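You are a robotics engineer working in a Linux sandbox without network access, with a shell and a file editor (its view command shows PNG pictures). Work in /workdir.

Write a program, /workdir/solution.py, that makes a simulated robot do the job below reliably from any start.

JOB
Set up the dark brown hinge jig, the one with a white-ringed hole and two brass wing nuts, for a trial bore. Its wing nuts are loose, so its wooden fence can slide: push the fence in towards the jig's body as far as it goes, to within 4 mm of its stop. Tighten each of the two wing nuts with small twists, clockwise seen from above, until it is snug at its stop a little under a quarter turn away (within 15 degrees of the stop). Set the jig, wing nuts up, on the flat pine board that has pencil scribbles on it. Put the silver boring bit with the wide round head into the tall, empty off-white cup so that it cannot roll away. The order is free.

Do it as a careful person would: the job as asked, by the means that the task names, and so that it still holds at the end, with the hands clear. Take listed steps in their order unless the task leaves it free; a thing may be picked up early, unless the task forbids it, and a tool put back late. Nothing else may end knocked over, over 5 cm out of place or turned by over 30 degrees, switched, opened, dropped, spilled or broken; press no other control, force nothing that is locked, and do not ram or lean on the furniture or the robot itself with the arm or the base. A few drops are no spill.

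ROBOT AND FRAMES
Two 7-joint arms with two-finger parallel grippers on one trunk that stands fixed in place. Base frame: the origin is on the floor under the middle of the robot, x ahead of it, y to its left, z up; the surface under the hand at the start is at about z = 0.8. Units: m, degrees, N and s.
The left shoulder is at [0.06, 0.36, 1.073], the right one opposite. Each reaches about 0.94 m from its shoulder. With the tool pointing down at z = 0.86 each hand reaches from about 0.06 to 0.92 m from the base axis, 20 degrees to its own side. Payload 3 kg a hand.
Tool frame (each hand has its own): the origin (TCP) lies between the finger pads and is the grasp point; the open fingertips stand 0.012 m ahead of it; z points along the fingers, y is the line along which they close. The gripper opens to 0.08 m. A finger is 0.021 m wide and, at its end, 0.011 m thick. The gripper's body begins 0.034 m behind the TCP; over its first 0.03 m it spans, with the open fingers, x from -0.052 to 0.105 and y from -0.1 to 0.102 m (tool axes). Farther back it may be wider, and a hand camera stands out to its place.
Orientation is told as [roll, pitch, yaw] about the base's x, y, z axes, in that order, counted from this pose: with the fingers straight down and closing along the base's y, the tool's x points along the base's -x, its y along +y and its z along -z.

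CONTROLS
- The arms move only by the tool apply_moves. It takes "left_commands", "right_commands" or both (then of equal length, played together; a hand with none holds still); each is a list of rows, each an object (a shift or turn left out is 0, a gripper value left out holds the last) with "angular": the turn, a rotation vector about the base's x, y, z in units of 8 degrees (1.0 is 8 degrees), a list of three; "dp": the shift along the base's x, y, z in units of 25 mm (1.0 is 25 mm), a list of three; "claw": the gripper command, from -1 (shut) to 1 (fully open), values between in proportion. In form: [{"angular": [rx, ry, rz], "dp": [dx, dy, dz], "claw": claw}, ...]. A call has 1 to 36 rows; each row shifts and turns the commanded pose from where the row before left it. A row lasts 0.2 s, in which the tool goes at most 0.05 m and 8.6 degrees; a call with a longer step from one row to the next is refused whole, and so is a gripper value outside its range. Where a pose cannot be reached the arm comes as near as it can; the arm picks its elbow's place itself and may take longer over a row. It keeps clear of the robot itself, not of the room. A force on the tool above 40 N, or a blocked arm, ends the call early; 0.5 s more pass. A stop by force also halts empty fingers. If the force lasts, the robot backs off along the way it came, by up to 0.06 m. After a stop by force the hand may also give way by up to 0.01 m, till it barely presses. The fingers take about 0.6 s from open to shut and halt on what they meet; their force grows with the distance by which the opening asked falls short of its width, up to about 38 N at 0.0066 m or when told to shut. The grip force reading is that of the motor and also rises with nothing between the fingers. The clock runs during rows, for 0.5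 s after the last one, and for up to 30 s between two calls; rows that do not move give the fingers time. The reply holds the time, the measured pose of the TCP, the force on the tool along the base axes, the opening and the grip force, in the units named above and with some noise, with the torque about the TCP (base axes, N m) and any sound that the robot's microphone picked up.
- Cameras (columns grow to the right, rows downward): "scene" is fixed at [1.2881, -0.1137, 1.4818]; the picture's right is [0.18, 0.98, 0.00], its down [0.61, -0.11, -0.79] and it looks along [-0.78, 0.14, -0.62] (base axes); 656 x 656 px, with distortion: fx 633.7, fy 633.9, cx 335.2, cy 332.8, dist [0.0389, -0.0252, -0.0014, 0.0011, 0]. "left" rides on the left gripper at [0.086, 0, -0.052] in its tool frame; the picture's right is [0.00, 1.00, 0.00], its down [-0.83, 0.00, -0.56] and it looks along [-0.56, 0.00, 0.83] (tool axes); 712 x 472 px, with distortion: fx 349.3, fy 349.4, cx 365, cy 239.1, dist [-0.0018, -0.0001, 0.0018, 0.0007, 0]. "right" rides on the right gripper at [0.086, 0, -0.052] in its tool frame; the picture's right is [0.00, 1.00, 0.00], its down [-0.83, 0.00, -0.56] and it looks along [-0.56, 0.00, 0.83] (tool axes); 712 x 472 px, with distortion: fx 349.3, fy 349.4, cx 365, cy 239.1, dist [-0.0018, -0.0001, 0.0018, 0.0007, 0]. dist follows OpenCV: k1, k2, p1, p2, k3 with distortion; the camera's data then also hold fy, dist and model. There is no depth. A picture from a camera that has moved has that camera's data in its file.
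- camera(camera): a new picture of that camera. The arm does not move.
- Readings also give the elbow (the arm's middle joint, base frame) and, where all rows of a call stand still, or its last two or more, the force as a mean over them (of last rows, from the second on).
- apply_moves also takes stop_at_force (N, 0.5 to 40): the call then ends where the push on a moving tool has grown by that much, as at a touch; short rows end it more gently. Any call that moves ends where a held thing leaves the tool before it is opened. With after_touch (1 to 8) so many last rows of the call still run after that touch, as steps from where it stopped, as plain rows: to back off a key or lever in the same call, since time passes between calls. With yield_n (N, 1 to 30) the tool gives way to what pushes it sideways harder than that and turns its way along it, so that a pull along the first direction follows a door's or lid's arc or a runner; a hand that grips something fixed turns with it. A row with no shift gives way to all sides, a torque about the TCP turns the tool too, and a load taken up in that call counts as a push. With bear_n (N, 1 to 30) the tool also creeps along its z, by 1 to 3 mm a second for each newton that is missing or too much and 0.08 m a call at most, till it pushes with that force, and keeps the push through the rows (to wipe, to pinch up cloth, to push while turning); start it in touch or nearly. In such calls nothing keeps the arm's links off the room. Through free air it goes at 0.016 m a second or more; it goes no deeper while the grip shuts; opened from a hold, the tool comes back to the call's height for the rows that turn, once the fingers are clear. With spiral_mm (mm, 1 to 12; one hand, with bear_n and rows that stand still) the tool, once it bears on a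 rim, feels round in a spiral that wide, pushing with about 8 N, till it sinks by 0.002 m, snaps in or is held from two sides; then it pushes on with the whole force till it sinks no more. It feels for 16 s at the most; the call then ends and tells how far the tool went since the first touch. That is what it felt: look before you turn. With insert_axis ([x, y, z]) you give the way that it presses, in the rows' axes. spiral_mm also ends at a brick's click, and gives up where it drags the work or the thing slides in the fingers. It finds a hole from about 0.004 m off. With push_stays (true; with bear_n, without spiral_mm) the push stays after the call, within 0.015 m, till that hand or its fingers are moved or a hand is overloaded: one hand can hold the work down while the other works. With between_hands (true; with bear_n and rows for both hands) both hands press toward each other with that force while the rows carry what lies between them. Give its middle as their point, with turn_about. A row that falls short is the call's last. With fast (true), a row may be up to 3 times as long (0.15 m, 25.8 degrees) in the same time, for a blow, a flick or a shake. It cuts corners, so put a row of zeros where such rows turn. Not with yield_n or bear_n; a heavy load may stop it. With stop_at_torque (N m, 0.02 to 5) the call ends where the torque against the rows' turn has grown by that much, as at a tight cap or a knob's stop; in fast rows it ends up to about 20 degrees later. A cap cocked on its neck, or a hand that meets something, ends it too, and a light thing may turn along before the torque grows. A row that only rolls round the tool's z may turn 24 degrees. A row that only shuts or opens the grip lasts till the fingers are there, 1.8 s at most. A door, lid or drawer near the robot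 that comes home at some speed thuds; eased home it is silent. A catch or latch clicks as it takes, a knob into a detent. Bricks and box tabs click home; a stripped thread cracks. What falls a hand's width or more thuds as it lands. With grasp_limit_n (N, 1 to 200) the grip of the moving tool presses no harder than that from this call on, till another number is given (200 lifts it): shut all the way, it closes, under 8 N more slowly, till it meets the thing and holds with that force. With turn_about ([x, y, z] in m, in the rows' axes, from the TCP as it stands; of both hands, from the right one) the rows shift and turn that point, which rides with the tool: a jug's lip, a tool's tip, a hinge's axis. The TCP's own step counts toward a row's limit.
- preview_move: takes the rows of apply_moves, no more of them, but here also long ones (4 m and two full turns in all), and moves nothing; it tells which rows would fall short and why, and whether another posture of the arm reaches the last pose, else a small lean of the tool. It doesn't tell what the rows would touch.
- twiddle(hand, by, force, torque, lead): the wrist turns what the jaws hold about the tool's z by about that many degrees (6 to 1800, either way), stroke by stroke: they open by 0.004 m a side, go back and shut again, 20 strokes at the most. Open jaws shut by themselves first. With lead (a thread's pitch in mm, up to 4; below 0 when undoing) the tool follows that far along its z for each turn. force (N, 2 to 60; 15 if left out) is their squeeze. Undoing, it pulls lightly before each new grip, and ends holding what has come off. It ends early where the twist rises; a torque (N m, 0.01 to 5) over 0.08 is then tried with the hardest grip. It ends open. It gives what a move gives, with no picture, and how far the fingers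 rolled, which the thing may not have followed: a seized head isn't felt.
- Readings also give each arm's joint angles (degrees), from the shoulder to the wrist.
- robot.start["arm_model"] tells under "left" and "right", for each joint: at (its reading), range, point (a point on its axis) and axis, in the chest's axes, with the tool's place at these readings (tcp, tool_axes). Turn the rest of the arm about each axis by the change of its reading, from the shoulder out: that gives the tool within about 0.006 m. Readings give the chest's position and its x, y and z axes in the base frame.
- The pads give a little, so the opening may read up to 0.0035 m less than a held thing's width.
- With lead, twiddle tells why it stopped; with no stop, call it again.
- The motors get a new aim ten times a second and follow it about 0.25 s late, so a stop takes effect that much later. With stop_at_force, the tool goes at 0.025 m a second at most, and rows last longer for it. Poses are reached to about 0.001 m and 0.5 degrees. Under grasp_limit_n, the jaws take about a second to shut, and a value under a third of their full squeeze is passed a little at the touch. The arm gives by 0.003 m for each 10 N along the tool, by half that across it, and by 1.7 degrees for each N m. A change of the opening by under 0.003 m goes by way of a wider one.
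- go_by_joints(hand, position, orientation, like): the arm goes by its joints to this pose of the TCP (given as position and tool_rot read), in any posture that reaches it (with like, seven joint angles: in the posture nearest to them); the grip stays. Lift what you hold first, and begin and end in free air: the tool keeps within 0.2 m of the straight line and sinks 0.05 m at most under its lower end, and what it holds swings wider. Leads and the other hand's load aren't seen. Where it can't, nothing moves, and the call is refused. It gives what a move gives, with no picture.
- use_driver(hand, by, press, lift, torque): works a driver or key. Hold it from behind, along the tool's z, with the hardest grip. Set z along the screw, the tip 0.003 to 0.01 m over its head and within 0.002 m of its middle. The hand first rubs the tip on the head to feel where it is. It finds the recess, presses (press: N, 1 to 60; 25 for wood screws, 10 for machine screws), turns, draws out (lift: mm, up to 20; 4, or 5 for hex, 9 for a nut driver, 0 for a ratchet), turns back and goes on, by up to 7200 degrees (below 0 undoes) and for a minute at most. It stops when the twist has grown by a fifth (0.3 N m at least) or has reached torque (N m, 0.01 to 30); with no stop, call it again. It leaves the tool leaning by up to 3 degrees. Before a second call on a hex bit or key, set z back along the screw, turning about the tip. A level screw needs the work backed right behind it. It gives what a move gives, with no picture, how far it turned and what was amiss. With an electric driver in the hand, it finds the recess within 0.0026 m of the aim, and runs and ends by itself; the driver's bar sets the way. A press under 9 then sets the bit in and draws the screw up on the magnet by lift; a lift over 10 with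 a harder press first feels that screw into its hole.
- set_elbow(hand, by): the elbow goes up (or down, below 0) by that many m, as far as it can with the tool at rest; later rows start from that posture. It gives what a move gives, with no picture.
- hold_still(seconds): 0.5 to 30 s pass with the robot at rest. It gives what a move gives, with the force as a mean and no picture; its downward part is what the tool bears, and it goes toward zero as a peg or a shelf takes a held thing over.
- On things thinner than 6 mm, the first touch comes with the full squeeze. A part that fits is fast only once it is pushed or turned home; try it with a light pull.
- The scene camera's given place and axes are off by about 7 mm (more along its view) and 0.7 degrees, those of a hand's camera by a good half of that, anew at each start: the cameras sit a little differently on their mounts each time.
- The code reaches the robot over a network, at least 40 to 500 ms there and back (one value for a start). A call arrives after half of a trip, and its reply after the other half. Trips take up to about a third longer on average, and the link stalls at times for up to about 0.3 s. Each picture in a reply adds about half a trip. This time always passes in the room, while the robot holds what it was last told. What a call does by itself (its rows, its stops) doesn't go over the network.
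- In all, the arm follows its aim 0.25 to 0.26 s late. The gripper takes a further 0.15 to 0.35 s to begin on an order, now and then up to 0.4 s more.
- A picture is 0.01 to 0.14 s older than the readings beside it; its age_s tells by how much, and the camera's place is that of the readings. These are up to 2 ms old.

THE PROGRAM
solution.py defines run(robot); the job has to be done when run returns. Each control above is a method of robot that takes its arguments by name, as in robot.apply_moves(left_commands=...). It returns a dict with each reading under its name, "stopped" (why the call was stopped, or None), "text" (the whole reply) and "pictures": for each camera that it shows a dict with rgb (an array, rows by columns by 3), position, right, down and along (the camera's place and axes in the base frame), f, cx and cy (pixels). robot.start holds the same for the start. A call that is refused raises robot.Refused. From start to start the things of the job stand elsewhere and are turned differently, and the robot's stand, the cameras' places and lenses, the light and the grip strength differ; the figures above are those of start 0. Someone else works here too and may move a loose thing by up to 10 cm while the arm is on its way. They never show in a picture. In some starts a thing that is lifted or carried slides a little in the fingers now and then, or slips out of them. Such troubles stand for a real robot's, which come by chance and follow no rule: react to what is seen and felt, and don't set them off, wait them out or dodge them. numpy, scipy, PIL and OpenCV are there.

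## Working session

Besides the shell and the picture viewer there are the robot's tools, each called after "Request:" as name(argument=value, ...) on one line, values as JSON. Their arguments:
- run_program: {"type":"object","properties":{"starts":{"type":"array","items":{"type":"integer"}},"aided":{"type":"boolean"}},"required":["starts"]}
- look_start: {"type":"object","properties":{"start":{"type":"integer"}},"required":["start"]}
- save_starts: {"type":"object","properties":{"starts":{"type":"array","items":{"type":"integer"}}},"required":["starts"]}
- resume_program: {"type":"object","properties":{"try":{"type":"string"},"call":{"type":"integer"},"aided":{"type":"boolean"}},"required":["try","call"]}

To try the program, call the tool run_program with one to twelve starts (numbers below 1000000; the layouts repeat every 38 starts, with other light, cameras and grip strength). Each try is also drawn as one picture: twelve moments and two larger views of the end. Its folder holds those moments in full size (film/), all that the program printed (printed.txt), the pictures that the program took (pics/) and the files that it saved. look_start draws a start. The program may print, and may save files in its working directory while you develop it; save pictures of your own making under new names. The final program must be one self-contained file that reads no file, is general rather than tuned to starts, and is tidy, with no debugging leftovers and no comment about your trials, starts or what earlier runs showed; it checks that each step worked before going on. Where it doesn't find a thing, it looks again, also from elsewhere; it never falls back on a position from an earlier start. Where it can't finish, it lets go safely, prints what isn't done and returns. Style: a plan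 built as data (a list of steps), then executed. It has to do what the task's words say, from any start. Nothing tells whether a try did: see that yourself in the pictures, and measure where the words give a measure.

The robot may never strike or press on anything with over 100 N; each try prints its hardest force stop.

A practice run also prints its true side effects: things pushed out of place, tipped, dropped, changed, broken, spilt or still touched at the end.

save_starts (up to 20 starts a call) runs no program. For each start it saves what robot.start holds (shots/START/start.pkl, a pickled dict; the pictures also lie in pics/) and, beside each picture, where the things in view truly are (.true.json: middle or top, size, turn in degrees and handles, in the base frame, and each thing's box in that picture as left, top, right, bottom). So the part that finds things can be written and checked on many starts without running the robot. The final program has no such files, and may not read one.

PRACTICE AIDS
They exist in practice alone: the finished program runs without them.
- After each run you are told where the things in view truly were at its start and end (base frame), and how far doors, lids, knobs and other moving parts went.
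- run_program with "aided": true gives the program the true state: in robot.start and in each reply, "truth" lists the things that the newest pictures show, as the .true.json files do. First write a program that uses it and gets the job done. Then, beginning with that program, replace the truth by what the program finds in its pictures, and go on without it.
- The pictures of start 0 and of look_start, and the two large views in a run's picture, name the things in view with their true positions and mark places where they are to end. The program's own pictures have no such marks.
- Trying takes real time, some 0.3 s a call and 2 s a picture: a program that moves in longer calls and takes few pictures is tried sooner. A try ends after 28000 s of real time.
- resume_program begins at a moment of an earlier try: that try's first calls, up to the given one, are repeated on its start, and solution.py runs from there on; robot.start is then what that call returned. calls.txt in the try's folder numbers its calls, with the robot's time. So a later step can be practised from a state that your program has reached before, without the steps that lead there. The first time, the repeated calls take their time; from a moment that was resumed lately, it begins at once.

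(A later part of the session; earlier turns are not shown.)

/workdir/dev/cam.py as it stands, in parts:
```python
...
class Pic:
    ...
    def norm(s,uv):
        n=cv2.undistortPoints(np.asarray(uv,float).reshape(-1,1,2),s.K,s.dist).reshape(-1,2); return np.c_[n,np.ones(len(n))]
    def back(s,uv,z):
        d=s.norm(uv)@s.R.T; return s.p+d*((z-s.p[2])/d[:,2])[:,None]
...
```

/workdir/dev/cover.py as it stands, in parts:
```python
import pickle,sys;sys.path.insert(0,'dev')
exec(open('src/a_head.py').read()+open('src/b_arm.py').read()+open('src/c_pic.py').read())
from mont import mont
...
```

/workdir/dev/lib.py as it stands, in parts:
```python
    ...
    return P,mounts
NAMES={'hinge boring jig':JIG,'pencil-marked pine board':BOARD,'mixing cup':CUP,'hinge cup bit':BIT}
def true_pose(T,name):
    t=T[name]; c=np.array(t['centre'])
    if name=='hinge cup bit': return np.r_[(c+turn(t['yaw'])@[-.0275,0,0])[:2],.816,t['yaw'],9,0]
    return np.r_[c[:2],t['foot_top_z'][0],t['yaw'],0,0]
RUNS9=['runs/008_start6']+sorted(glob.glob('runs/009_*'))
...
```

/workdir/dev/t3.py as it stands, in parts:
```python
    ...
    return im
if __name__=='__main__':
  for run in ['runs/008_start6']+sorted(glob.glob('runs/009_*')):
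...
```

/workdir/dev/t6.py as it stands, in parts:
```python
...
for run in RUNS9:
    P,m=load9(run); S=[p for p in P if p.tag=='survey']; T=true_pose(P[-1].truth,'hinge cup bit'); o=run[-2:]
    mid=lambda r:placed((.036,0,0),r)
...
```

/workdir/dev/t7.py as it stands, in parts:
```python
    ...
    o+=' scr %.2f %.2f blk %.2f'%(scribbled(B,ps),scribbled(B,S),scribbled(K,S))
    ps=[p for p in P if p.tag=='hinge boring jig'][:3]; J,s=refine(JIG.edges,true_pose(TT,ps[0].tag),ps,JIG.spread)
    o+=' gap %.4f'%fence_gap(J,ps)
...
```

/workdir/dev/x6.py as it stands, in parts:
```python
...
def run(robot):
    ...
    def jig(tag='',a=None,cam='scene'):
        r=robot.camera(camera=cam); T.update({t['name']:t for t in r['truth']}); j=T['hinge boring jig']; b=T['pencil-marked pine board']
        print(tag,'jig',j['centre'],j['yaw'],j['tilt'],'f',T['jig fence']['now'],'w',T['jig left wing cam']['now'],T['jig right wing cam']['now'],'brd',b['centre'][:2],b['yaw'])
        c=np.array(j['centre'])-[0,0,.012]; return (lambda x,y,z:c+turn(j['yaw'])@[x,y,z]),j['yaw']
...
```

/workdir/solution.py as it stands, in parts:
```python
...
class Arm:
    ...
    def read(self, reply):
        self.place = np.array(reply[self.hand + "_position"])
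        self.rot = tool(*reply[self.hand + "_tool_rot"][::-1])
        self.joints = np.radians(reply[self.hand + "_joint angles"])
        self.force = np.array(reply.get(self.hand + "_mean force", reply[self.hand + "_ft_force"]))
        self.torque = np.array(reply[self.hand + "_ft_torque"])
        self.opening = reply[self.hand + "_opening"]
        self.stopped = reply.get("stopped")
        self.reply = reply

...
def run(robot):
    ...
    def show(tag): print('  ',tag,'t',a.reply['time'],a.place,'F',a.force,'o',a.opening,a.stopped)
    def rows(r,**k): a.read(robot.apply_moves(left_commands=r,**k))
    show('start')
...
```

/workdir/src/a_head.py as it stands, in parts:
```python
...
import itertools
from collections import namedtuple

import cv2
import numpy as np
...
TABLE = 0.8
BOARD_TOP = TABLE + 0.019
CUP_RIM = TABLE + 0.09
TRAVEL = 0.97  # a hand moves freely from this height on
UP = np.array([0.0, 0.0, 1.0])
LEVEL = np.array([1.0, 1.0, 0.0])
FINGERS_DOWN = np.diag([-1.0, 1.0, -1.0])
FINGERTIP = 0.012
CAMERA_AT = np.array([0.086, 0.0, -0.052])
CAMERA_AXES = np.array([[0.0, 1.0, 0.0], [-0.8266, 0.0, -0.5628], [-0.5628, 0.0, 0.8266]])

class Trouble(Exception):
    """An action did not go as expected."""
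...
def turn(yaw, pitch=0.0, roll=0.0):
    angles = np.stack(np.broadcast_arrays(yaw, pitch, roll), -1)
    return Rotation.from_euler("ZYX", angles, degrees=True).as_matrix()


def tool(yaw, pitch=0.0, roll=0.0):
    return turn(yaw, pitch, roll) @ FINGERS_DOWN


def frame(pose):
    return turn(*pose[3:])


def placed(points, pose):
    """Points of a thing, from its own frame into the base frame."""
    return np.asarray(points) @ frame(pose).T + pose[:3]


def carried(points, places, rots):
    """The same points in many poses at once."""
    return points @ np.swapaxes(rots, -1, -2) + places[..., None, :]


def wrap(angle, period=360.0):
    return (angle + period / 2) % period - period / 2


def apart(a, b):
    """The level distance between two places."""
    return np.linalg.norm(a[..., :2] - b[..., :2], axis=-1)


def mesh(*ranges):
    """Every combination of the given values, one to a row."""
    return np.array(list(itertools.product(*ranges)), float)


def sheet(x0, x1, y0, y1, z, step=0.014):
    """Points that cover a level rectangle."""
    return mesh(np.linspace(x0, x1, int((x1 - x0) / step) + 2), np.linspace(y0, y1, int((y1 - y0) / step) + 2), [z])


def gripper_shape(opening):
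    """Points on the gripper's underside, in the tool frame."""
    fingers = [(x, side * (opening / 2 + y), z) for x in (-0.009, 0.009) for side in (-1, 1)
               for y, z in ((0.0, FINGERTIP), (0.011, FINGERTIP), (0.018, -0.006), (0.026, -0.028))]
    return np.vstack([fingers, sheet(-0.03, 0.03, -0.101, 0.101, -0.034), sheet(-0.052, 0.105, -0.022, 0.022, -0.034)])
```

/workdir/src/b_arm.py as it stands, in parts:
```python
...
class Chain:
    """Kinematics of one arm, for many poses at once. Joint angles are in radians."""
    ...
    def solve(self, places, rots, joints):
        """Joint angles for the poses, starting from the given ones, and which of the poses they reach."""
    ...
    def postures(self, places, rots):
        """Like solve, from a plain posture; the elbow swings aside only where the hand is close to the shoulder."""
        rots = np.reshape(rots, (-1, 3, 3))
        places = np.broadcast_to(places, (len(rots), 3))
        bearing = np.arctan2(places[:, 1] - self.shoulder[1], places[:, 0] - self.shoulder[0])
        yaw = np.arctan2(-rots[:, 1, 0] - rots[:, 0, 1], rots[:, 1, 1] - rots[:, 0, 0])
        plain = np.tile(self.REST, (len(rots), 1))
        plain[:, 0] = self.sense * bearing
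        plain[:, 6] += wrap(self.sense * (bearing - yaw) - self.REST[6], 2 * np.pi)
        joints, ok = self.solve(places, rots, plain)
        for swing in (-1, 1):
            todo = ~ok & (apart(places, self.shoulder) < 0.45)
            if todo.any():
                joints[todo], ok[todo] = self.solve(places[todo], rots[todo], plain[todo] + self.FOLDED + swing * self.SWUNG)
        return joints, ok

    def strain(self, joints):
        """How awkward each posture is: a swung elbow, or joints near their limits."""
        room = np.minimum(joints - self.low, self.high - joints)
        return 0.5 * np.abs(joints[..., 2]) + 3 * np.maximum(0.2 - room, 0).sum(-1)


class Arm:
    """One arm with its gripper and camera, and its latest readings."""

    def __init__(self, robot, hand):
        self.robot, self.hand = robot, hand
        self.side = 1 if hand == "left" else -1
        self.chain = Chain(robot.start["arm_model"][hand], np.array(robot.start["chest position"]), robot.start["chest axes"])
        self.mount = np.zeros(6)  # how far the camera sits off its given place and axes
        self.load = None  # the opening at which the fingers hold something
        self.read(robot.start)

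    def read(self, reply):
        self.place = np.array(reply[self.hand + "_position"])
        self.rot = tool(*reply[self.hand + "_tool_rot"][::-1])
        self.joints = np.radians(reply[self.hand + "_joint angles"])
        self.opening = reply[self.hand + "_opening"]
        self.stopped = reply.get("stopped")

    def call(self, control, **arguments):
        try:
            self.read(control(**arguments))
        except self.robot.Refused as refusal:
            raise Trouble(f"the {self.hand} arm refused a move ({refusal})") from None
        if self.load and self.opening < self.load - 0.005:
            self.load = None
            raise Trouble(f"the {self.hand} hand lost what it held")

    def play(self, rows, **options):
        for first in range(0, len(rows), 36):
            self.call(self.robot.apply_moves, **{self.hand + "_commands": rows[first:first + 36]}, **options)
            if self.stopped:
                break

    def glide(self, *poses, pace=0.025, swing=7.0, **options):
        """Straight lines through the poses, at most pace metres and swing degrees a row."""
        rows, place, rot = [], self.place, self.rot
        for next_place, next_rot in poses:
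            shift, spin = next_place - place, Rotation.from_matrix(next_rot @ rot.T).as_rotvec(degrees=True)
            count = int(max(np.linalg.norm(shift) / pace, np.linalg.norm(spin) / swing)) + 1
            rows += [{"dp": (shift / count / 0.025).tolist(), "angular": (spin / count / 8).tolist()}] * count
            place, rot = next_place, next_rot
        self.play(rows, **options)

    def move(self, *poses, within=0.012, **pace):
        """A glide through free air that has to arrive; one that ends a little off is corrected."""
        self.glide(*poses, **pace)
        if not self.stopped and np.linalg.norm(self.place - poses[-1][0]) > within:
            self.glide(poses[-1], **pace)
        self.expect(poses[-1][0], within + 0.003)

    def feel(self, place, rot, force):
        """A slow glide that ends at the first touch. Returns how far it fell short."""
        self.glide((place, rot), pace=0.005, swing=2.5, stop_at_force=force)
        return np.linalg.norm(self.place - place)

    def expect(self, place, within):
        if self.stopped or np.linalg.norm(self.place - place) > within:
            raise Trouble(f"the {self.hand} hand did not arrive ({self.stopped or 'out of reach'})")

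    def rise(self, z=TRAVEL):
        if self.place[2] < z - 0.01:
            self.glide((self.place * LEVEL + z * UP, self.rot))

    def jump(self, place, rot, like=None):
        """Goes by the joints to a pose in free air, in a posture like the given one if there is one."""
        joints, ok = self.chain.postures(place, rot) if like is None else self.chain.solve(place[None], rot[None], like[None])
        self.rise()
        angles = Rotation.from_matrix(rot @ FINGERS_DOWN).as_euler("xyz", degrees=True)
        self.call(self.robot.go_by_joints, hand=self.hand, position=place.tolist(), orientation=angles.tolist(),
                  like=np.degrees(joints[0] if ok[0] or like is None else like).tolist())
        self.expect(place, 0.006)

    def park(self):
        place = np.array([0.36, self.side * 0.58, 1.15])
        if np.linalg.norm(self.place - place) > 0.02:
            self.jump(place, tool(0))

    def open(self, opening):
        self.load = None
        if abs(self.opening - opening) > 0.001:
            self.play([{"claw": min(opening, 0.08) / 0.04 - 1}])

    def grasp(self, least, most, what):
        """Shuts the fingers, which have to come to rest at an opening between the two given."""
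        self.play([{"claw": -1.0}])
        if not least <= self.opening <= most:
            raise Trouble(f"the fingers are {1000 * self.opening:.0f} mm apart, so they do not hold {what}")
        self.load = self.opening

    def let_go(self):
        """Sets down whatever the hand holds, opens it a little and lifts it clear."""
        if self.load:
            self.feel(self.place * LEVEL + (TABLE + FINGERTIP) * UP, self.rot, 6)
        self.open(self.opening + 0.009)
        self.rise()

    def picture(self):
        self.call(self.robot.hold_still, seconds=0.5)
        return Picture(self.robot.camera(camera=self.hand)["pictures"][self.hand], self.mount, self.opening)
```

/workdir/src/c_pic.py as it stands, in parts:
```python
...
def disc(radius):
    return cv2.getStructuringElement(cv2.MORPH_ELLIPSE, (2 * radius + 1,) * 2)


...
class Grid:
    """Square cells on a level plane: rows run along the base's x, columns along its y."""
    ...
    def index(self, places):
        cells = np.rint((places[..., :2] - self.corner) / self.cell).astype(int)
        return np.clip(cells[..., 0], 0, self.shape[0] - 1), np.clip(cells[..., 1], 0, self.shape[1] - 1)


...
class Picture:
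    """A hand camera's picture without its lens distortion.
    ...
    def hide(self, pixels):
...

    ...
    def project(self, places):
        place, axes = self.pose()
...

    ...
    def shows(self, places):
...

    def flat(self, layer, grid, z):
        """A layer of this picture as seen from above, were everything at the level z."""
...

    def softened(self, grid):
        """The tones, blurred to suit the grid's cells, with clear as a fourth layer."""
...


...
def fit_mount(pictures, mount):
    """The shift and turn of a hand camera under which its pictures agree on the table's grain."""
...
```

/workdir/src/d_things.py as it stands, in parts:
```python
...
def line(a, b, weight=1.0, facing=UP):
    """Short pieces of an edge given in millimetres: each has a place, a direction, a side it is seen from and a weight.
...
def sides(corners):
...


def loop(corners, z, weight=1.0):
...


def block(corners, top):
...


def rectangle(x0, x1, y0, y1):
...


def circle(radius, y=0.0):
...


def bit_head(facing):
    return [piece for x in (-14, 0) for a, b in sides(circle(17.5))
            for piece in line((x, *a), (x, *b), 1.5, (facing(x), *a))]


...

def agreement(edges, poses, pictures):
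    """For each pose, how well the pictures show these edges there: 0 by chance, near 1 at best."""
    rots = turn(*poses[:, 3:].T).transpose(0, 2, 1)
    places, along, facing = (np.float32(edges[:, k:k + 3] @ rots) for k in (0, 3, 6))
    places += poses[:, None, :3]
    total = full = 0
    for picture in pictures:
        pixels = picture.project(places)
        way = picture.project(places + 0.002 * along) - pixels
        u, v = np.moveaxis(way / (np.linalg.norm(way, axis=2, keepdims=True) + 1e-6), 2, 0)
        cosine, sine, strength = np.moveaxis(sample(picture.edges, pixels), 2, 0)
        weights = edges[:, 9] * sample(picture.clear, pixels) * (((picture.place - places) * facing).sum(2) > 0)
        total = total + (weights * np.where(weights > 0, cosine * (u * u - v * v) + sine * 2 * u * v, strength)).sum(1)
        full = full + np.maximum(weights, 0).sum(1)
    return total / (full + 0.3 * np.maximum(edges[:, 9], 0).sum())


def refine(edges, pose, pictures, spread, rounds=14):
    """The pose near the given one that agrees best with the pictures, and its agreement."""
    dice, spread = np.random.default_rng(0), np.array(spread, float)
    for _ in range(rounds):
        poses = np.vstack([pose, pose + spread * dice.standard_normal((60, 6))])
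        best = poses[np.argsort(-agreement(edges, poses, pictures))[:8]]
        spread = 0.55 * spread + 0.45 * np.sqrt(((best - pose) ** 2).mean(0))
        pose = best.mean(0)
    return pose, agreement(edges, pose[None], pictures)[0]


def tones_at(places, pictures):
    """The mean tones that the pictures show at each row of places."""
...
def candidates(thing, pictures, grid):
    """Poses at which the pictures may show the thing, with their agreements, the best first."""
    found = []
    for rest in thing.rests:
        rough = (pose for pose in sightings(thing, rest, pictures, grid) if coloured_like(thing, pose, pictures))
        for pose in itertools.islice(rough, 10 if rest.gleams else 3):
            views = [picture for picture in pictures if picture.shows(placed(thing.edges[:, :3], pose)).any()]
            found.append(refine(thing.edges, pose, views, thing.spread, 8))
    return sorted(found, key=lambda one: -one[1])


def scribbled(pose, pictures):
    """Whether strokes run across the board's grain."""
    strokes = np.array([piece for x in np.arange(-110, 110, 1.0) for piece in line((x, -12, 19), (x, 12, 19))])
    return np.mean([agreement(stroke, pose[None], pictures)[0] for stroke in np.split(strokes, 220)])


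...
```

```bash
cd /workdir; python3 - <<'E'
s=open('src/a_head.py').read()
s=s.replace('''def frame(pose):''','''def angles_of(rot):
    """Yaw, pitch and roll of a hand."""
    return Rotation.from_matrix(rot @ FINGERS_DOWN).as_euler("ZYX", degrees=True)


def frame(pose):''')
s=s.replace('''CAMERA_AXES = np''','''SIGHT = np.array([-0.438, 0.0, 0.899])  # from the camera to the middle of what the fingers leave in view
CAMERA_AXES = np''')
s=s.replace("from collections import namedtuple\n","from collections import namedtuple\nfrom functools import partial\n")
s=s.replace('''def wrap(angle''','''def at_height(place, z):
    return place[..., :3] * LEVEL + np.multiply.outer(z, UP)


def wrap(angle''')
open('src/a_head.py','w').write(s)

s=open('src/b_arm.py').read()
s=s.replace('''        rots = np.reshape(rots, (-1, 3, 3))
        places = np.broadcast_to(places, (len(rots), 3))
''','')
a=s.index('class Arm:')
s=s[:a]+'''class Arm:
    """One arm with its gripper and camera, and its latest readings."""

    def __init__(self, robot, hand):
        start = robot.start
        self.robot, self.hand = robot, hand
        self.side = 1 if hand == "left" else -1
        self.chain = Chain(start["arm_model"][hand], np.array(start["chest position"]), start["chest axes"])
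        self.home = np.array([0.36, self.side * 0.58, 1.15])
        self.mount = np.zeros(6)  # how far the camera sits off its given place and axes
        self.load = None
        self.read(start)

    def read(self, reply):
        self.place = np.array(reply[self.hand + "_position"])
        self.rot = tool(*reply[self.hand + "_tool_rot"][::-1])
        self.joints = np.radians(reply[self.hand + "_joint angles"])
        self.opening = reply[self.hand + "_opening"]
        self.stopped = reply.get("stopped")

    def holds(self):
        return self.load is not None and self.opening > self.load.width - 0.005

    def effort(self, *poses, from_here=False):
        """For many ways at once: the joints at the first pose, and how awkward it is to go through the poses in turn."""
        count = max(max(place.size // 3, rot.size // 9) for place, rot in poses)
        joints, postures, costs = np.tile(self.joints, (count, 1)), [], np.zeros(count)
        for place, rot in poses:
            pose = np.broadcast_to(place, (count, 3)), np.broadcast_to(rot, (count, 3, 3))
            joints, ok = self.chain.solve(*pose, joints) if postures or from_here else self.chain.postures(*pose)
            postures.append(joints)
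            costs = np.maximum(costs, np.where(ok, self.chain.strain(joints), np.inf))
        return postures[0], costs + 0.03 * np.abs(postures[0] - self.joints).sum(1)

    def call(self, control, **arguments):
        try:
            self.read(control(**arguments))
        except self.robot.Refused as refusal:
            raise Trouble(f"the {self.hand} arm refused a move ({refusal})") from None
        if self.load and (not self.holds() or "left the tool" in (self.stopped or "")):
            self.load = self.load._replace(width=np.inf)
            raise Trouble(f"{self.load.thing.name} slipped out of the {self.hand} hand")

    def play(self, rows, **options):
        for first in range(0, len(rows), 36):
            self.call(self.robot.apply_moves, **{self.hand + "_commands": rows[first:first + 36]}, **options)
            if self.stopped:
                break

    def glide(self, *poses, pace=0.02, swing=7.0, **options):
        """Straight lines through the poses, at most pace metres and swing degrees a row."""
        rows, place, rot = [], self.place, self.rot
        for next_place, next_rot in poses:
            shift, spin = next_place - place, Rotation.from_matrix(next_rot @ rot.T).as_rotvec(degrees=True)
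            count = int(max(np.linalg.norm(shift) / pace, np.linalg.norm(spin) / swing)) + 1
            rows += [{"dp": (shift / count / 0.025).tolist(), "angular": (spin / count / 8).tolist()}] * count
            place, rot = next_place, next_rot
        self.play(rows, **options)

    def move(self, *poses):
        """A glide through free air that has to arrive; one that ends a little off is corrected."""
        self.glide(*poses)
        if not self.stopped and np.linalg.norm(self.place - poses[-1][0]) > 0.003:
            self.glide(poses[-1])
        self.expect(poses[-1][0], 0.008)

    def feel(self, place, rot, force):
        """A slow glide that ends at the first touch. Returns how far it fell short."""
        self.glide((place, rot), pace=0.005, swing=2.5, stop_at_force=force)
        return np.linalg.norm(self.place - place)

    def creep(self, place, rot, force=6):
        """A slow glide that has to arrive without a touch."""
        if self.feel(place, rot, force) > 0.004:
            self.expect(place, 0.004)

    def expect(self, place, within):
        if self.stopped or np.linalg.norm(self.place - place) > within:
            raise Trouble(f"the {self.hand} hand did not arrive ({self.stopped or 'out of reach'})")

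    def rise(self):
        z = TRAVEL + (0.06 if self.load else 0)
        if self.place[2] < z - 0.01:
            self.glide((at_height(self.place, z), self.rot))

    def jump(self, place, rot, like=None):
        """Goes by the joints to a pose in free air, in a posture like the given one if there is one."""
        like = self.effort((place, rot))[0][0] if like is None else like
        self.rise()
        self.call(self.robot.go_by_joints, hand=self.hand, position=place.tolist(),
                  orientation=angles_of(rot)[::-1].tolist(), like=np.degrees(like).tolist())
        self.expect(place, 0.006)

    def park(self):
        if apart(self.place, self.home) > 0.1 or self.place[2] < 1.1:
            self.jump(self.home, tool(0))

    def open(self, opening):
        self.load = None
        if abs(self.opening - opening) > 0.001:
            self.play([{"claw": min(opening, 0.08) / 0.04 - 1}])

    def shut(self, least, most, what):
        """Shuts the fingers, which have to come to rest at an opening between the two given."""
        self.play([{"claw": -1.0}])
        if not least <= self.opening <= most:
            raise Trouble(f"the fingers are {1000 * self.opening:.0f} mm apart, so they do not hold {what}")

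    def take(self, thing, place, rot, points):
        """Notes that the fingers hold a thing whose origin and axes are as given."""
        offset, axes = self.rot.T @ (place - self.place), self.rot.T @ rot
        self.load = Load(thing, self.opening, offset, axes, points @ axes.T + offset)

    def let_go(self, play=0.01):
        """Opens the fingers by so much and draws them back."""
        self.open(self.opening + play)
        self.glide((self.place - 0.05 * self.rot[:, 2], self.rot), pace=0.008)
        self.rise()

    def picture(self):
        self.call(self.robot.hold_still, seconds=0.5)
        return Picture(self.robot.camera(camera=self.hand)["pictures"][self.hand], self.mount, self.opening)
'''
s=s.replace('''class Arm:
''','''# A thing in a hand: the fingers' opening, and its origin, axes and outer points in the tool frame.
Load = namedtuple("Load", "thing width offset axes points")


class Arm:
''')
open('src/b_arm.py','w').write(s)

s=open('src/d_things.py').read()
a=s.index('def bit_head(');b=s.index('def agreement(')
s=s[:a]+'''# A thing rests with its origin at z and with a pitch; its plainest edges then lie at the given level.
Rest = namedtuple("Rest", "z pitch level yaws gleams", defaults=[False])
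# The mean tones at these points of a thing have to lie between low and high.
Patch = namedtuple("Patch", "points low high")
# least is the agreement from which a thing counts as seen; tilt is how far to search when it may lie askew.
Thing = namedtuple("Thing", "name edges rests patches least tilt")

JIG = Thing(
    "the hinge jig",
    np.array(block([(-70, -39), (70, -39), (70, 25), (56, 39), (-56, 39), (-70, 25)], 24)
             + loop(circle(17.5, 3), 24, 1.5) + loop(circle(24, 3), 24, 2) + loop(rectangle(31, 61, 15, 27), 24, 2)),
    [Rest(z, 0, z + 0.024, range(0, 360, 4)) for z in (TABLE, BOARD_TOP)],
    [Patch(sheet(-0.06, -0.03, 0.0, 0.025, 0.024), (-3, 0.04, -1), (0.3, 2, 1))], 0.33, (0.005, 5, 5))
BOARD = Thing(
    "the scribbled board", np.array(block(rectangle(-140, 140, -44.5, 44.5), 19)),
    [Rest(TABLE, 0, BOARD_TOP, range(0, 180, 2))],
    [Patch(sheet(-0.13, 0.13, -0.03, 0.03, 0.019), (-0.4, -0.1, -0.1), (3, 1, 1))], 0.35, None)
CUP = Thing(
    "the tall cup", np.array(loop(circle(40.5), 91) + loop(circle(37.5), 91)),
    [Rest(TABLE, 0, CUP_RIM, [0])],
    [Patch(np.c_[circle(39), [91] * 36] / 1000, (-0.3, -0.2, -0.2), (3, 0.2, 0.3))], 0.33, None)
# The bit's origin is where its head meets its shank, and its x runs up the shank.
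BIT = Thing(
    "the boring bit",
    np.array([piece for y in (-5, -2.5, 0, 2.5, 5) for piece in line((2, y, 0), (70, y, 0), max(abs(y) / 5, 0.5))]
             + [piece for x in (-14, 0) for a, b in sides(circle(17.5))
                for piece in line((x, *a), (x, *b), 1.5, (1.25 * (x + 7), *a))]
             + line((72, -4, 0), (72, 4, 0), 3)
             + [piece for y in (-5, 0, 5) for x in (-46, 82) for piece in line((x, y, 0), (x + 22, y, 0), -0.7)]
             + [piece for y in (-22, 22) for piece in line((15, y, 0), (80, y, 0), -0.5)]),
    [Rest(TABLE + 0.016, 9, TABLE + 0.013, range(0, 360, 6), True)],
    [Patch(sheet(0.0, 0.07, y, y, 0.0), (-0.9, -0.12, -0.15), (3, 0.12, 0.15)) for y in (-0.018, 0.0, 0.018)],
    0.21, (0.005, 6, 0))

FENCE = np.array(block(rectangle(-74, 74, -69, -49), 26))
BLADE = np.array(loop(rectangle(-17, 17, -2.3, 2.3), 43))
# A wing nut's pivot and the direction of its blade at the stop, in the jig's frame.
Wing = namedtuple("Wing", "pivot stop")
WINGS = [Wing((-0.05, -0.019, 0.0), 20), Wing((0.05, -0.019, 0.0), -20)]


def outline(thing):
    return thing.edges[thing.edges[:, 9] > 0, :3]


def jig_footprint(gap, z):
    return sheet(-0.074, 0.074, -0.069 - gap, 0.039, z)


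def jig_bulk(gap):
    blades = [sheet(x - 0.012, x + 0.012, y - 0.012, y + 0.012, 0.043) for (x, y, _), _ in WINGS]
    return np.vstack([jig_footprint(gap, 0.0), jig_footprint(gap, 0.026)] + blades)


'''+s[b:]
s=s.replace('''def refine(edges, pose, pictures, spread, rounds=14):
    """The pose near the given one that agrees best with the pictures, and its agreement."""
    dice, spread = np.random.default_rng(0), np.array(spread, float)
''','''def refine(thing, pose, pictures, rounds=14, tilt=(0, 0, 0)):
    """The pose near the given one that agrees best with the pictures, and its agreement."""
    dice, edges = np.random.default_rng(0), thing.edges
    spread = np.array([0.005, 0.005, tilt[0], 0.25 / np.abs(edges[:, 0]).max(), tilt[1], tilt[2]])
''')
s=s.replace("found.append(refine(thing.edges, pose, views, thing.spread, 8))","found.append(refine(thing, pose, views, 8))")
s=s.replace("picture.shows(placed(thing.edges[:, :3], pose)).any()]","picture.shows(placed(outline(thing), pose)).any()]")
a=s.index('def scribbled(')
s=s[:a]+'''def recognise(thing, pictures, near):
    """The thing's pose if the pictures show it about that place, else None."""
    for pose, _ in candidates(thing, pictures, Grid(near, 0.2, 0.2, 0.002))[:2]:
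        pose, score = refine(thing, pose, pictures)
        if thing.tilt:
            tilted, better = refine(thing, pose, pictures, 20, thing.tilt)
            if better > score + 0.07:
                pose, score = tilted, better
        if score > thing.least and (thing is not BOARD or scribbled(pose, pictures)):
            return pose
    return None


def scribbled(pose, pictures):
    """Whether the board's face shows more strokes across its grain than along it."""
    strokes = np.array([piece for x in range(-110, 110) for piece in line((x, -12, 19), (x, 12, 19))])
    return agreement(strokes, pose[None], pictures)[0] > -0.02


def fence_gap(pose, pictures):
    """How far the fence stands out from its stop."""
    gaps = np.arange(0.0, 0.022, 0.0005)
    poses = np.array([np.r_[placed((0, -gap, 0), pose), pose[3:]] for gap in gaps])
    return gaps[agreement(FENCE, poses, pictures).argmax()]


def wing_slack(wing, pose, pictures):
    """How many degrees a wing nut is short of its stop, from its blade's edges and yellow brass."""
    slacks = np.arange(-20.0, 100.0)
    poses = np.array([np.r_[placed(wing.pivot, pose), pose[3] + wing.stop + slack, 0, 0] for slack in slacks])
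    blade = mesh(np.outer((-1, 1), (0.01, 0.012, 0.014, 0.016)).ravel(), [0], (0.037, 0.04, 0.0425))
    _, red, yellow = tones_at([placed(blade, one) for one in poses], pictures).T
    return slacks[(agreement(BLADE, poses, pictures) + 2 * (yellow - red)).argmax()]


def clutter_in_cup(pose, pictures):
    """The strength of the edges seen down the middle of the cup; an empty cup is smooth there."""
    return 0.0
'''
open('src/d_things.py','w').write(s)
E
cat > src/e_relief.py <<'E'


# ------------------------------------------------------------------------------------------------------ relief

def smoothed(costs, jump, step):
    """Sums the costs of each level along rows and columns, with a price on each change of level."""
    total = np.zeros_like(costs)
    for lines, out in ((costs, total), (costs.swapaxes(0, 1), total.swapaxes(0, 1))):
        for order in (range(len(lines)), reversed(range(len(lines)))):
            run = np.zeros_like(lines[0])
            for i in order:
                best = np.minimum(run, jump)
                best[:, 1:] = np.minimum(best[:, 1:], run[:, :-1] + step)
                best[:, :-1] = np.minimum(best[:, :-1], run[:, 1:] + step)
                run = lines[i] + best
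                run -= run.min(1, keepdims=True)
                out[i] += run
    return total


def measure_heights(pictures):
    """For each cell of the workspace, the level at which the pictures' grain and tones agree best."""
    levels, costs = np.float32(TABLE + np.arange(0, 0.108, 0.004)), []
    views = [picture.softened(WORKSPACE) for picture in pictures]
    for z in levels:
        sums = np.zeros((5,) + WORKSPACE.shape, np.float32)
        for picture, layers in zip(pictures, views):
            light, red, yellow, clear = cv2.split(picture.flat(layers, WORKSPACE, z))
            clear, detail = np.float32(clear > 0.99), light - box(light, 5)
            grain, tone = clear * detail / np.sqrt(box(detail * detail, 5) + 1e-4), clear * (light + 2 * (red + yellow))
            for total, part in zip(sums, (clear, grain, grain * grain, tone, tone * tone)):
                total += part
        count, grains, grain_squares, tones, tone_squares = sums
        agree = box(grains * grains - grain_squares, 5) / (box(count * (count - 1), 5) + 2)
        differ = np.sqrt(np.maximum(tone_squares - tones * tones / np.maximum(count, 1), 0) / np.maximum(count - 1, 1))
        costs.append(np.where(count > 1, 0.7 * np.minimum(box(differ, 3), 0.6) - agree, 0.14))
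    costs[0] -= 0.05
    return levels[smoothed(np.dstack(costs), 1.2, 0.2).argmin(2)]


def stamped(points, reach):
    """A map of the highest of the points within so many cells."""
    tops = np.zeros(WORKSPACE.shape, np.float32)
    np.maximum.at(tops, WORKSPACE.index(points), points[:, 2])
    return cv2.dilate(tops, disc(reach))


class Relief:
    """The obstacles on the bench: the measured heights, less the thing at these points that is being worked on.

    wide adds a margin all round, and on top of whatever is tall enough to carry parts too thin to be measured.
    """

    def __init__(self, heights, own):
        self.tight = np.where(heights <= stamped(own, 5) + 0.012, np.float32(TABLE), heights)
        self.tight = cv2.medianBlur(self.tight, 3)
        raised = np.where(self.tight > TABLE + 0.03, np.maximum(self.tight + 0.008, TABLE + 0.068), self.tight)
        self.wide = cv2.dilate(raised, disc(6))

    def hits(self, points):
        """How many points of each set run into something."""
        return (self.tight[WORKSPACE.index(points)] > points[..., 2]).sum(-1)

    def clash(self, points):
        """Like hits, and near misses count a little."""
        return self.hits(points) + 0.1 * (self.wide[WORKSPACE.index(points)] > points[..., 2]).sum(-1)

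    def needs(self, points):
        """By how much each set of points has to be raised to clear everything."""
        return (self.wide[WORKSPACE.index(points)] - points[..., 2]).max(-1)
E
cat > src/f_bench.py <<'E'


# ------------------------------------------------------------------------------------------------------- bench

# A thing's pose and the close pictures that it was measured in.
Sight = namedtuple("Sight", "pose pictures")


class Bench:
    """The two arms, and what their cameras have seen."""

    # The left camera's x and y, and its hand's yaw and pitch; the right hand mirrors them.
    SURVEYS = ([(0.34, 0.08, 0, 26), (0.56, 0.1, -25, 8), (0.58, 0.38, 0, 5),
                (0.36, 0.36, -20, 32), (0.46, 0.62, 15, 25), (0.32, 0.62, 0, 30)],
               [(0.56, 0.02, -10, 8), (0.42, 0.16, -20, 36), (0.58, 0.26, 10, 5),
                (0.54, 0.54, 0, 15), (0.32, 0.48, -30, 30), (0.38, 0.7, 20, 32)])

    def __init__(self, robot):
        self.arms = [Arm(robot, "left"), Arm(robot, "right")]
        self.surveys = itertools.cycle(self.SURVEYS)
        self.pictures, self.heights = [], None
        self.sights = {}  # the things that are undisturbed since they were seen
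        self.hunches = {}  # where the others should be
        self.dice, self.setbacks = np.random.default_rng(0), 0

    def other(self, arm):
        return self.arms[arm is self.arms[0]]

    def holder(self):
        return next(arm for arm in self.arms if arm.load)

    def cheapest(self, costs, what):
        """The index of the best option. After setbacks near-best ones get a turn, so a failure is not just repeated."""
        costs = np.asarray(costs) + 0.4 * max(self.setbacks - 1, 0) * self.dice.random(np.shape(costs))
        if not np.isfinite(costs.min()):
            raise Trouble(f"no hand reaches {what}")
        return np.unravel_index(costs.argmin(), costs.shape)

    def relief(self, own=np.zeros((0, 3))):
        if self.heights is None:
            self.heights = measure_heights(self.pictures)
        if CUP.name not in self.sights:
            return Relief(self.heights, own)
        return Relief(np.maximum(self.heights, stamped(placed(outline(CUP), self.sights[CUP.name].pose), 2)), own)

    def survey(self):
        """Pictures of the whole bench, in place of all earlier ones; they also tell how each camera sits."""
        views, self.pictures, self.heights = next(self.surveys), [], None
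        for arm in self.arms:
            if self.other(arm).load:
                continue
            self.other(arm).park()
            rots = [tool(arm.side * yaw, pitch) for _, _, yaw, pitch in views]
            places = [(x, arm.side * y, 1.2) - rot @ CAMERA_AT for (x, y, _, _), rot in zip(views, rots)]
            pictures = []
            for place, rot in zip(places, rots):
                arm.jump(place, rot)
                pictures.append(arm.picture())
            arm.mount[:] = fit_mount(pictures, arm.mount.copy())
            self.pictures += pictures

    def look_at(self, target):
        """Three close pictures of a place, from different sides."""
        arm = min(self.arms, key=lambda one: apart(one.chain.shoulder, target) - bool(one.load))
        self.other(arm).park()
        rots = tool(*mesh(range(0, 360, 30), (-5, 10, 26, 42, 56), (-18, 0, 18)).T)
        rays = rots @ SIGHT
        places = target - 0.28 * rays - rots @ CAMERA_AT
        joints, costs = arm.effort((places, rots))
        costs += np.where(places[:, 2] > TRAVEL + (0.06 if arm.load else 0), 6 * (1 + rays[:, 2]), np.inf)
        pictures = []
        for _ in range(3):
            k = self.cheapest(costs + 0.15 * np.abs(joints - arm.joints).sum(1), "a view of it")
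            arm.jump(places[k], rots[k], joints[k])
            pictures.append(arm.picture())
            costs += 10 * np.maximum(0.42 - np.linalg.norm(rays - rays[k], axis=1), 0)
        return pictures

    def guesses(self, thing):
        """Poses worth a close look: where the thing should be, then whatever is like it, in new surveys if need be."""
        if thing.name in self.hunches:
            yield self.hunches[thing.name]
        for attempt in range(3):
            if attempt or thing.name in self.hunches or not self.pictures:
                self.survey()
            found = []
            for pose, score in candidates(thing, self.pictures, WORKSPACE):
                if score > 0.7 * thing.least and len(found) < 3 and all(apart(pose, one) > 0.12 for one in found):
                    found.append(pose)
            yield from found

    def find(self, thing):
        """The sight of a thing; it is looked for unless it is undisturbed since it was last seen."""
        if thing.name in self.sights:
            return self.sights[thing.name]
        for guess in self.guesses(thing):
            for _ in range(2):
                pictures = self.look_at(placed(outline(thing), guess).mean(0))
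                pose = recognise(thing, pictures, guess)
                if pose is None:
                    break
                if apart(pose, guess) > 0.015:
                    self.forget(thing, guess, pose)
                if apart(pose, guess) < 0.06:
                    self.pictures, self.heights = self.pictures[:12] + (self.pictures[12:] + pictures)[-18:], None
                    self.sights[thing.name] = Sight(pose, pictures)
                    return self.sights[thing.name]
                guess = pose
        raise Trouble(f"{thing.name} is nowhere to be seen")

    def forget(self, thing, *poses):
        """Blanks the thing out of the pictures so far, at each of these poses."""
        points = 1.1 * (jig_bulk(0.02) if thing is JIG else outline(thing))
        for picture, pose in itertools.product(self.pictures, poses):
            places = placed(points, pose)
            places = np.vstack([places, at_height(places, TABLE)])
            if picture.shows(places).any():
                picture.hide(picture.project(places))

    def disturb(self, thing, place=None, yaw=None):
        """Notes that a thing may have moved, and to about where."""
        hunch = self.hunches.get(thing.name)
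        if thing.name in self.sights:
            hunch = self.sights.pop(thing.name).pose
        if place is not None:
            moved = np.r_[place, hunch[3] if yaw is None else yaw, hunch[4:]]
            self.forget(thing, hunch, moved)
            hunch = moved
        self.hunches[thing.name] = hunch

    def glance(self, arm, thing):
        """The thing's pose in one more picture from where the hand is, or None if it is not where it was seen."""
        known = self.sights[thing.name].pose
        pose, score = refine(thing, known, [arm.picture()])
        if score > 0.7 * thing.least and apart(pose, known) < 0.008:
            return pose
        self.disturb(thing)
        return None

    def confirm(self, arm, thing):
        """Like glance, for an action that has to start anew if the thing has moved."""
        pose = self.glance(arm, thing)
        if pose is None:
            raise Trouble(f"{thing.name} is no longer where it was seen")
        return pose

    def board_moved(self, holder):
        """Has the free hand look at the board from the side, past the one that holds the jig above it."""
        arm, known = self.other(holder), self.sights[BOARD.name].pose
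        away = (arm.home - known[:3]) * LEVEL / apart(arm.home, known)
        rot = tool(np.degrees(np.arctan2(-away[1], -away[0])), -22)
        arm.jump(known[:3] - 0.58 * rot @ SIGHT - rot @ CAMERA_AT, rot)
        picture = arm.picture()
        hand = np.vstack([gripper_shape(holder.opening)[16:], gripper_shape(holder.opening)[16:] - 0.12 * UP])
        for points in (holder.load.points, hand):
            picture.hide(picture.project(carried(points, holder.place, holder.rot)))
        here, score = refine(BOARD, known, [picture])
        pose = here if score > BOARD.least else recognise(BOARD, [picture], known)
        if pose is None or apart(pose, known) < 0.012 and abs(wrap(pose[3] - known[3], 180)) < 6:
            return False
        self.forget(BOARD, known, pose)
        self.sights[BOARD.name] = Sight(pose, [picture])
        return True
E
cat > src/g_actions.py <<'E'


# ---------------------------------------------------------------------------------------------------- carrying

def carry(bench, arm, relief, place, rot, floor):
    """Lifts what the hand holds and takes it to above a pose, by the way that lets it stay lowest over the floor given."""
    start, change = angles_of(arm.rot), wrap(angles_of(rot) - angles_of(arm.rot))
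    detours, long_way = mesh(np.linspace(-0.2, 0.2, 9), (0, 1)).T
    changes = change - np.outer(long_way, (360 * np.sign(change[0]), 0, 0))
    across = np.cross(UP, place - arm.place) / (apart(place, arm.place) + 0.02)
    shape = np.vstack([arm.load.points, gripper_shape(arm.opening)])
    path = [(at_height(arm.place + share * (place - arm.place) + np.outer(detours, across) * np.sin(np.pi * share), 0.0),
             tool(*(start + share * changes).T)) for share in np.linspace(0, 1, 25)]
    levels = np.max([relief.needs(carried(shape, *pose)) for pose in path], 0) + 0.015
    levels = np.maximum(levels, max(floor, arm.place[2]))
    path = [(at_height(places, levels), rots) for places, rots in path[::4]]
    costs = arm.effort(*path, from_here=True)[1] + 15 * levels + 2 * np.abs(detours) + 0.002 * np.abs(changes[:, 0])
    k = bench.cheapest(costs, "the place to carry it to")
    arm.creep(path[0][0][k], arm.rot, 14)
    arm.move(*[(places[k], rots[k]) for places, rots in path[1:]])


def set_aside(bench, arm, next_arm=None):
    """Sets what the hand holds down on bare table; a bit so that the next arm can take it well."""
    load, relief = arm.load, bench.relief()
    x, y, yaw = mesh(np.arange(0.36, 0.7, 0.04), np.arange(-0.56, 0.57, 0.04), range(0, 360, 60)).T
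    upright = load.axes[2, 0] < -0.8 or load.thing is JIG
    rots = tool(yaw, 0 if upright else np.degrees(np.arcsin(load.axes[2, 0] * np.sign(load.axes[0, 0]))) - 9 * np.sign(load.axes[0, 0]))
    places = np.c_[x, y, TABLE - (load.points @ rots[0].T)[:, 2].min() + 0 * x]
    costs = relief.clash(at_height(places, 0.0)[:, None] + sheet(-0.09, 0.09, -0.09, 0.09, TABLE + 0.006, 0.02))
    costs += relief.clash(carried(gripper_shape(0.04), places, rots)) + 5 * apart(places, arm.place)
    best = np.argsort(costs)[:300]
    places, rots, costs = places[best], rots[best], costs[best]
    joints, effort = arm.effort((places, rots))
    costs += effort + 0.1 * np.abs(joints[:, 6] - arm.joints[6])
    if next_arm:
        shanks = rots @ load.axes[:, 0]
        costs += 2 * next_arm.effort((places, tool(np.degrees(np.arctan2(shanks[:, 1], shanks[:, 0])))))[1]
    k = bench.cheapest(costs, "a bare spot")
    carry(bench, arm, relief, places[k], rots[k], places[k][2] + 0.02)
    put_down(bench, arm)


def put_down(bench, arm):
    """Lowers what the hand holds until it touches, and lets go."""
    load = arm.load
    arm.feel(at_height(arm.place, TABLE + 0.008), arm.rot, 4)
    bench.disturb(load.thing, arm.place + arm.rot @ load.offset)
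    arm.let_go()


def free_hands(bench):
    """After a setback: leaves both hands empty and clear of the bench."""
    for arm in sorted(bench.arms, key=Arm.holds):
        if arm.holds() and not bench.other(arm).holds():
            try:
                set_aside(bench, arm)
            except Trouble:
                if arm.holds():
                    put_down(bench, arm)
        if arm.load:
            bench.disturb(arm.load.thing, at_height(arm.place, bench.hunches[arm.load.thing.name][2]))
        if arm.load or arm.place[2] < TRAVEL + 0.05:
            arm.let_go()


# ----------------------------------------------------------------------------------------------------- the bit

SHANK_NECK, SHANK_END = 0.0155, 0.0615  # where the giving and the taking hand hold the bit
SHANK_WIDTH = (0.006, 0.0115)


def bit_grips(pose):
    """Ways to take the bit: the hand's places and angles."""
    if pose[4] < -45:
        angles = mesh(range(0, 360, 30), [0], [0])
        return np.tile(placed((SHANK_END, 0, 0), pose), (len(angles), 1)), angles
    angles = mesh((pose[3], pose[3] + 180), (0, -15, 8, 25), (0, -12, 12))
    neck, rots = placed((SHANK_NECK, 0, 0), pose), tool(*angles.T)
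    lowest = carried(gripper_shape(0.032)[:16], neck, rots)[..., 2].min(1)
    return neck - rots[:, :, 2] * np.maximum(neck[2] - 0.0112 - lowest, 0)[:, None], angles


def pick_up_bit(bench):
    """Takes a lying bit by the neck, with the shank's end free for the other hand, or a standing one by that end.

    Where no such grip can be had, the bit is first laid down elsewhere.
    """
    for _ in range(3):
        pose, cup = bench.find(BIT).pose, bench.find(CUP).pose
        standing, relief = pose[4] < -45, bench.relief(placed(outline(BIT), pose))
        taker = bench.arms[int(cup[1] + np.clip(cup[1] - pose[1], -0.2, 0.2) < 0)]
        first = taker if standing else bench.other(taker)
        places, angles = bit_grips(pose)
        rots = tool(*angles.T)
        handy = standing | (angles[:, 0] == pose[3]) & (angles[:, 1] < 10)
        costs = relief.clash(carried(gripper_shape(0.032), places, rots)) + 0.04 * np.abs(angles[:, 1:]).sum(1)
        efforts = [arm.effort((at_height(places, places[:, 2] + 0.14), rots), (places, rots)) for arm in bench.arms]
        a, k = bench.cheapest([costs + effort + 3 * ~(handy & (arm is first))
                               for arm, (_, effort) in zip(bench.arms, efforts)], BIT.name)
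        arm = bench.arms[a]
        bench.other(arm).park()
        arm.open(0.032)
        arm.jump(places[k] + 0.14 * UP, rots[k], efforts[a][0][k])
        arm.move((places[k] + 0.09 * UP, rots[k]))
        pose = bench.confirm(arm, BIT)
        places, angles = bit_grips(pose)
        bench.disturb(BIT)
        arm.creep(places[k] + 0.035 * UP, tool(*angles[k]))
        arm.creep(places[k], tool(*angles[k]))
        arm.shut(*SHANK_WIDTH, "the bit's shank")
        arm.take(BIT, pose[:3], frame(pose), outline(BIT))
        bench.disturb(BIT, pose[:3])
        if arm is first and handy[k]:
            return
        set_aside(bench, arm, first)
    raise Trouble("the bit does not come to lie where it can be taken well")


def hand_over_bit(bench):
    """Holds the shank up at a slant for the other hand to take along its length, so that the bit hangs head down."""
    giver = bench.holder()
    taker, load = bench.other(giver), giver.load
    if load.axes[2, 0] < -0.8:
        return
    slant, relief = 48, bench.relief(carried(load.points, giver.place, giver.rot))
    giving = tool(90 * taker.side, 2 - slant - np.degrees(np.arcsin(load.axes[2, 0])))
    taking = tool(0, 0, taker.side * (slant - 90))
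    shank = -taking[:, 2]
    spots = mesh(np.arange(0.36, 0.57, 0.04), np.arange(-0.24, 0.25, 0.04), [0.94])
    costs = giver.effort((spots, giving))[1] + taker.effort((spots + 0.17 * shank, taking), (spots + 0.05 * shank, taking))[1]
    costs += 0.02 * relief.hits(at_height(spots, TABLE + 0.006)[:, None] + sheet(-0.06, 0.06, -0.06, 0.06, 0.0))
    costs += 20 * np.maximum(relief.needs(carried(gripper_shape(0.01), spots, giving)), 0) + apart(spots, giver.place)
    spot = spots[bench.cheapest(costs, "a place to hand the bit over")]
    taker.open(0.034)
    carry(bench, giver, relief, spot, giving, spot[2])
    neck = giver.place + giver.rot @ (load.offset + SHANK_NECK * load.axes[:, 0])
    end = neck + (SHANK_END - SHANK_NECK) * shank
    taker.jump(end + 0.12 * shank, taking)
    taker.move((end + 0.035 * shank, taking))
    giver.call(giver.robot.hold_still, seconds=0.5)
    taker.creep(end, taking, 4)
    taker.shut(*SHANK_WIDTH, "the bit's shank")
    taker.take(BIT, taker.place - SHANK_END * shank, taker.rot @ turn(0, 90), outline(BIT))
    giver.open(0.045)
    giver.move((giver.place - 0.08 * giver.rot[:, 2], giver.rot))
    taker.move((taker.place + 0.07 * shank, taking))
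    giver.park()


def lower_bit_into_cup(bench):
    arm, rots = bench.holder(), tool(np.arange(0, 360, 30))
    for _ in range(3):
        cup = bench.find(CUP).pose
        joints, costs = arm.effort((at_height(cup, 1.03), rots), (at_height(cup, 0.87), rots))
        k = bench.cheapest(costs, CUP.name)
        arm.jump(at_height(cup, 1.03), rots[k], joints[k])
        cup = bench.glance(arm, CUP)
        if cup is not None:
            break
    else:
        raise Trouble("the cup is not where it was seen")
    arm.move((at_height(cup, CUP_RIM + 0.105), rots[k]))
    arm.feel(at_height(cup, 0.863), rots[k], 3)
    if not arm.stopped or arm.place[2] > CUP_RIM + 0.025:
        bench.disturb(CUP)
        raise Trouble("the bit did not come down on the cup's bottom")
    bench.disturb(CUP)
    arm.let_go(0.016)


def bit_is_in_cup(bench):
    return clutter_in_cup(*bench.find(CUP)) > 0.2


# ----------------------------------------------------------------------------------------------------- the jig

PINCH = np.array([0.0, -0.042, 0.019])  # the hand's place in the jig's frame while it holds the fence in
PINCH_WIDTH = (0.05, 0.057)


def pinch_opening(gap):
    return min(0.08, 0.0625 + gap)


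def pinch_path(pose, gap, flip):
    """The hand's poses while one finger rolls into the hole and the other comes down outside the fence."""
    path = []
    for lean, y, z in ((-8, -0.004, 0.034), (-8, -0.004, 0.016), (-8, -0.014, 0.016), (0, -0.014, 0.007)):
        axes = frame(pose) @ turn(0, 0, lean)
        path.append((placed((0, y, z), pose) - axes @ (0, pinch_opening(gap) / 2, -FINGERTIP), axes @ tool(flip)))
    return path


def seats(arm, relief, board, flip):
    """Ways to set the jig on the board with the hand turned by flip on it: the hand's places and rotations, and their costs."""
    ways = mesh((0, 180), np.linspace(-0.06, 0.06, 9), (0.005, -0.007, 0.017))
    axes = turn(board[3] + ways[:, 0])
    origins = at_height(board, BOARD_TOP) + (axes @ np.c_[ways[:, 1:], np.zeros(len(ways))][..., None])[..., 0]
    places, rots = origins + axes @ PINCH, axes @ tool(flip)
    costs = relief.clash(carried(jig_footprint(0, 0.011), origins, axes))
    costs += relief.clash(carried(gripper_shape(0.064)[16:], places, rots))
    costs += 12 * np.abs(ways[:, 1]) + 50 * np.abs(ways[:, 2] - 0.005)
    joints, effort = arm.effort((places, rots))
    return places, rots, joints, costs + effort


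def pinch_options(bench, relief, shifts):
    """For each arm, flip and shift of the jig: the joints above it, and the cost of taking it to the board from there."""
    sight, board = bench.find(JIG), bench.find(BOARD).pose
    gap, joints, costs = fence_gap(*sight), [], []
    overhang = relief.hits(placed(jig_footprint(gap, 0.012), sight.pose) + shifts[:, None])
    for arm, flip in itertools.product(bench.arms, (0, 180)):
        (above, leaning), _, _, (down, level) = pinch_path(sight.pose, gap, flip)
        first, effort = arm.effort((above + shifts + 0.13 * UP, leaning), (down + shifts, leaning), (down + shifts, level))
        clash = relief.clash(carried(gripper_shape(pinch_opening(gap)), down + shifts, level))
        joints.append(first)
        costs.append(effort + clash + 0.5 * overhang + seats(arm, relief, board, flip)[3].min())
    return np.reshape(joints, (2, 2, -1, 7)), np.reshape(costs, (2, 2, -1))


def jig_relief(bench):
    bench.find(BOARD)
    sight = bench.find(JIG)
    return bench.relief(placed(jig_bulk(fence_gap(*sight)), sight.pose))


def slide_jig_clear(bench):
    """Slides the jig over the table until it can be pinched: within reach, and out from beside or under other things."""
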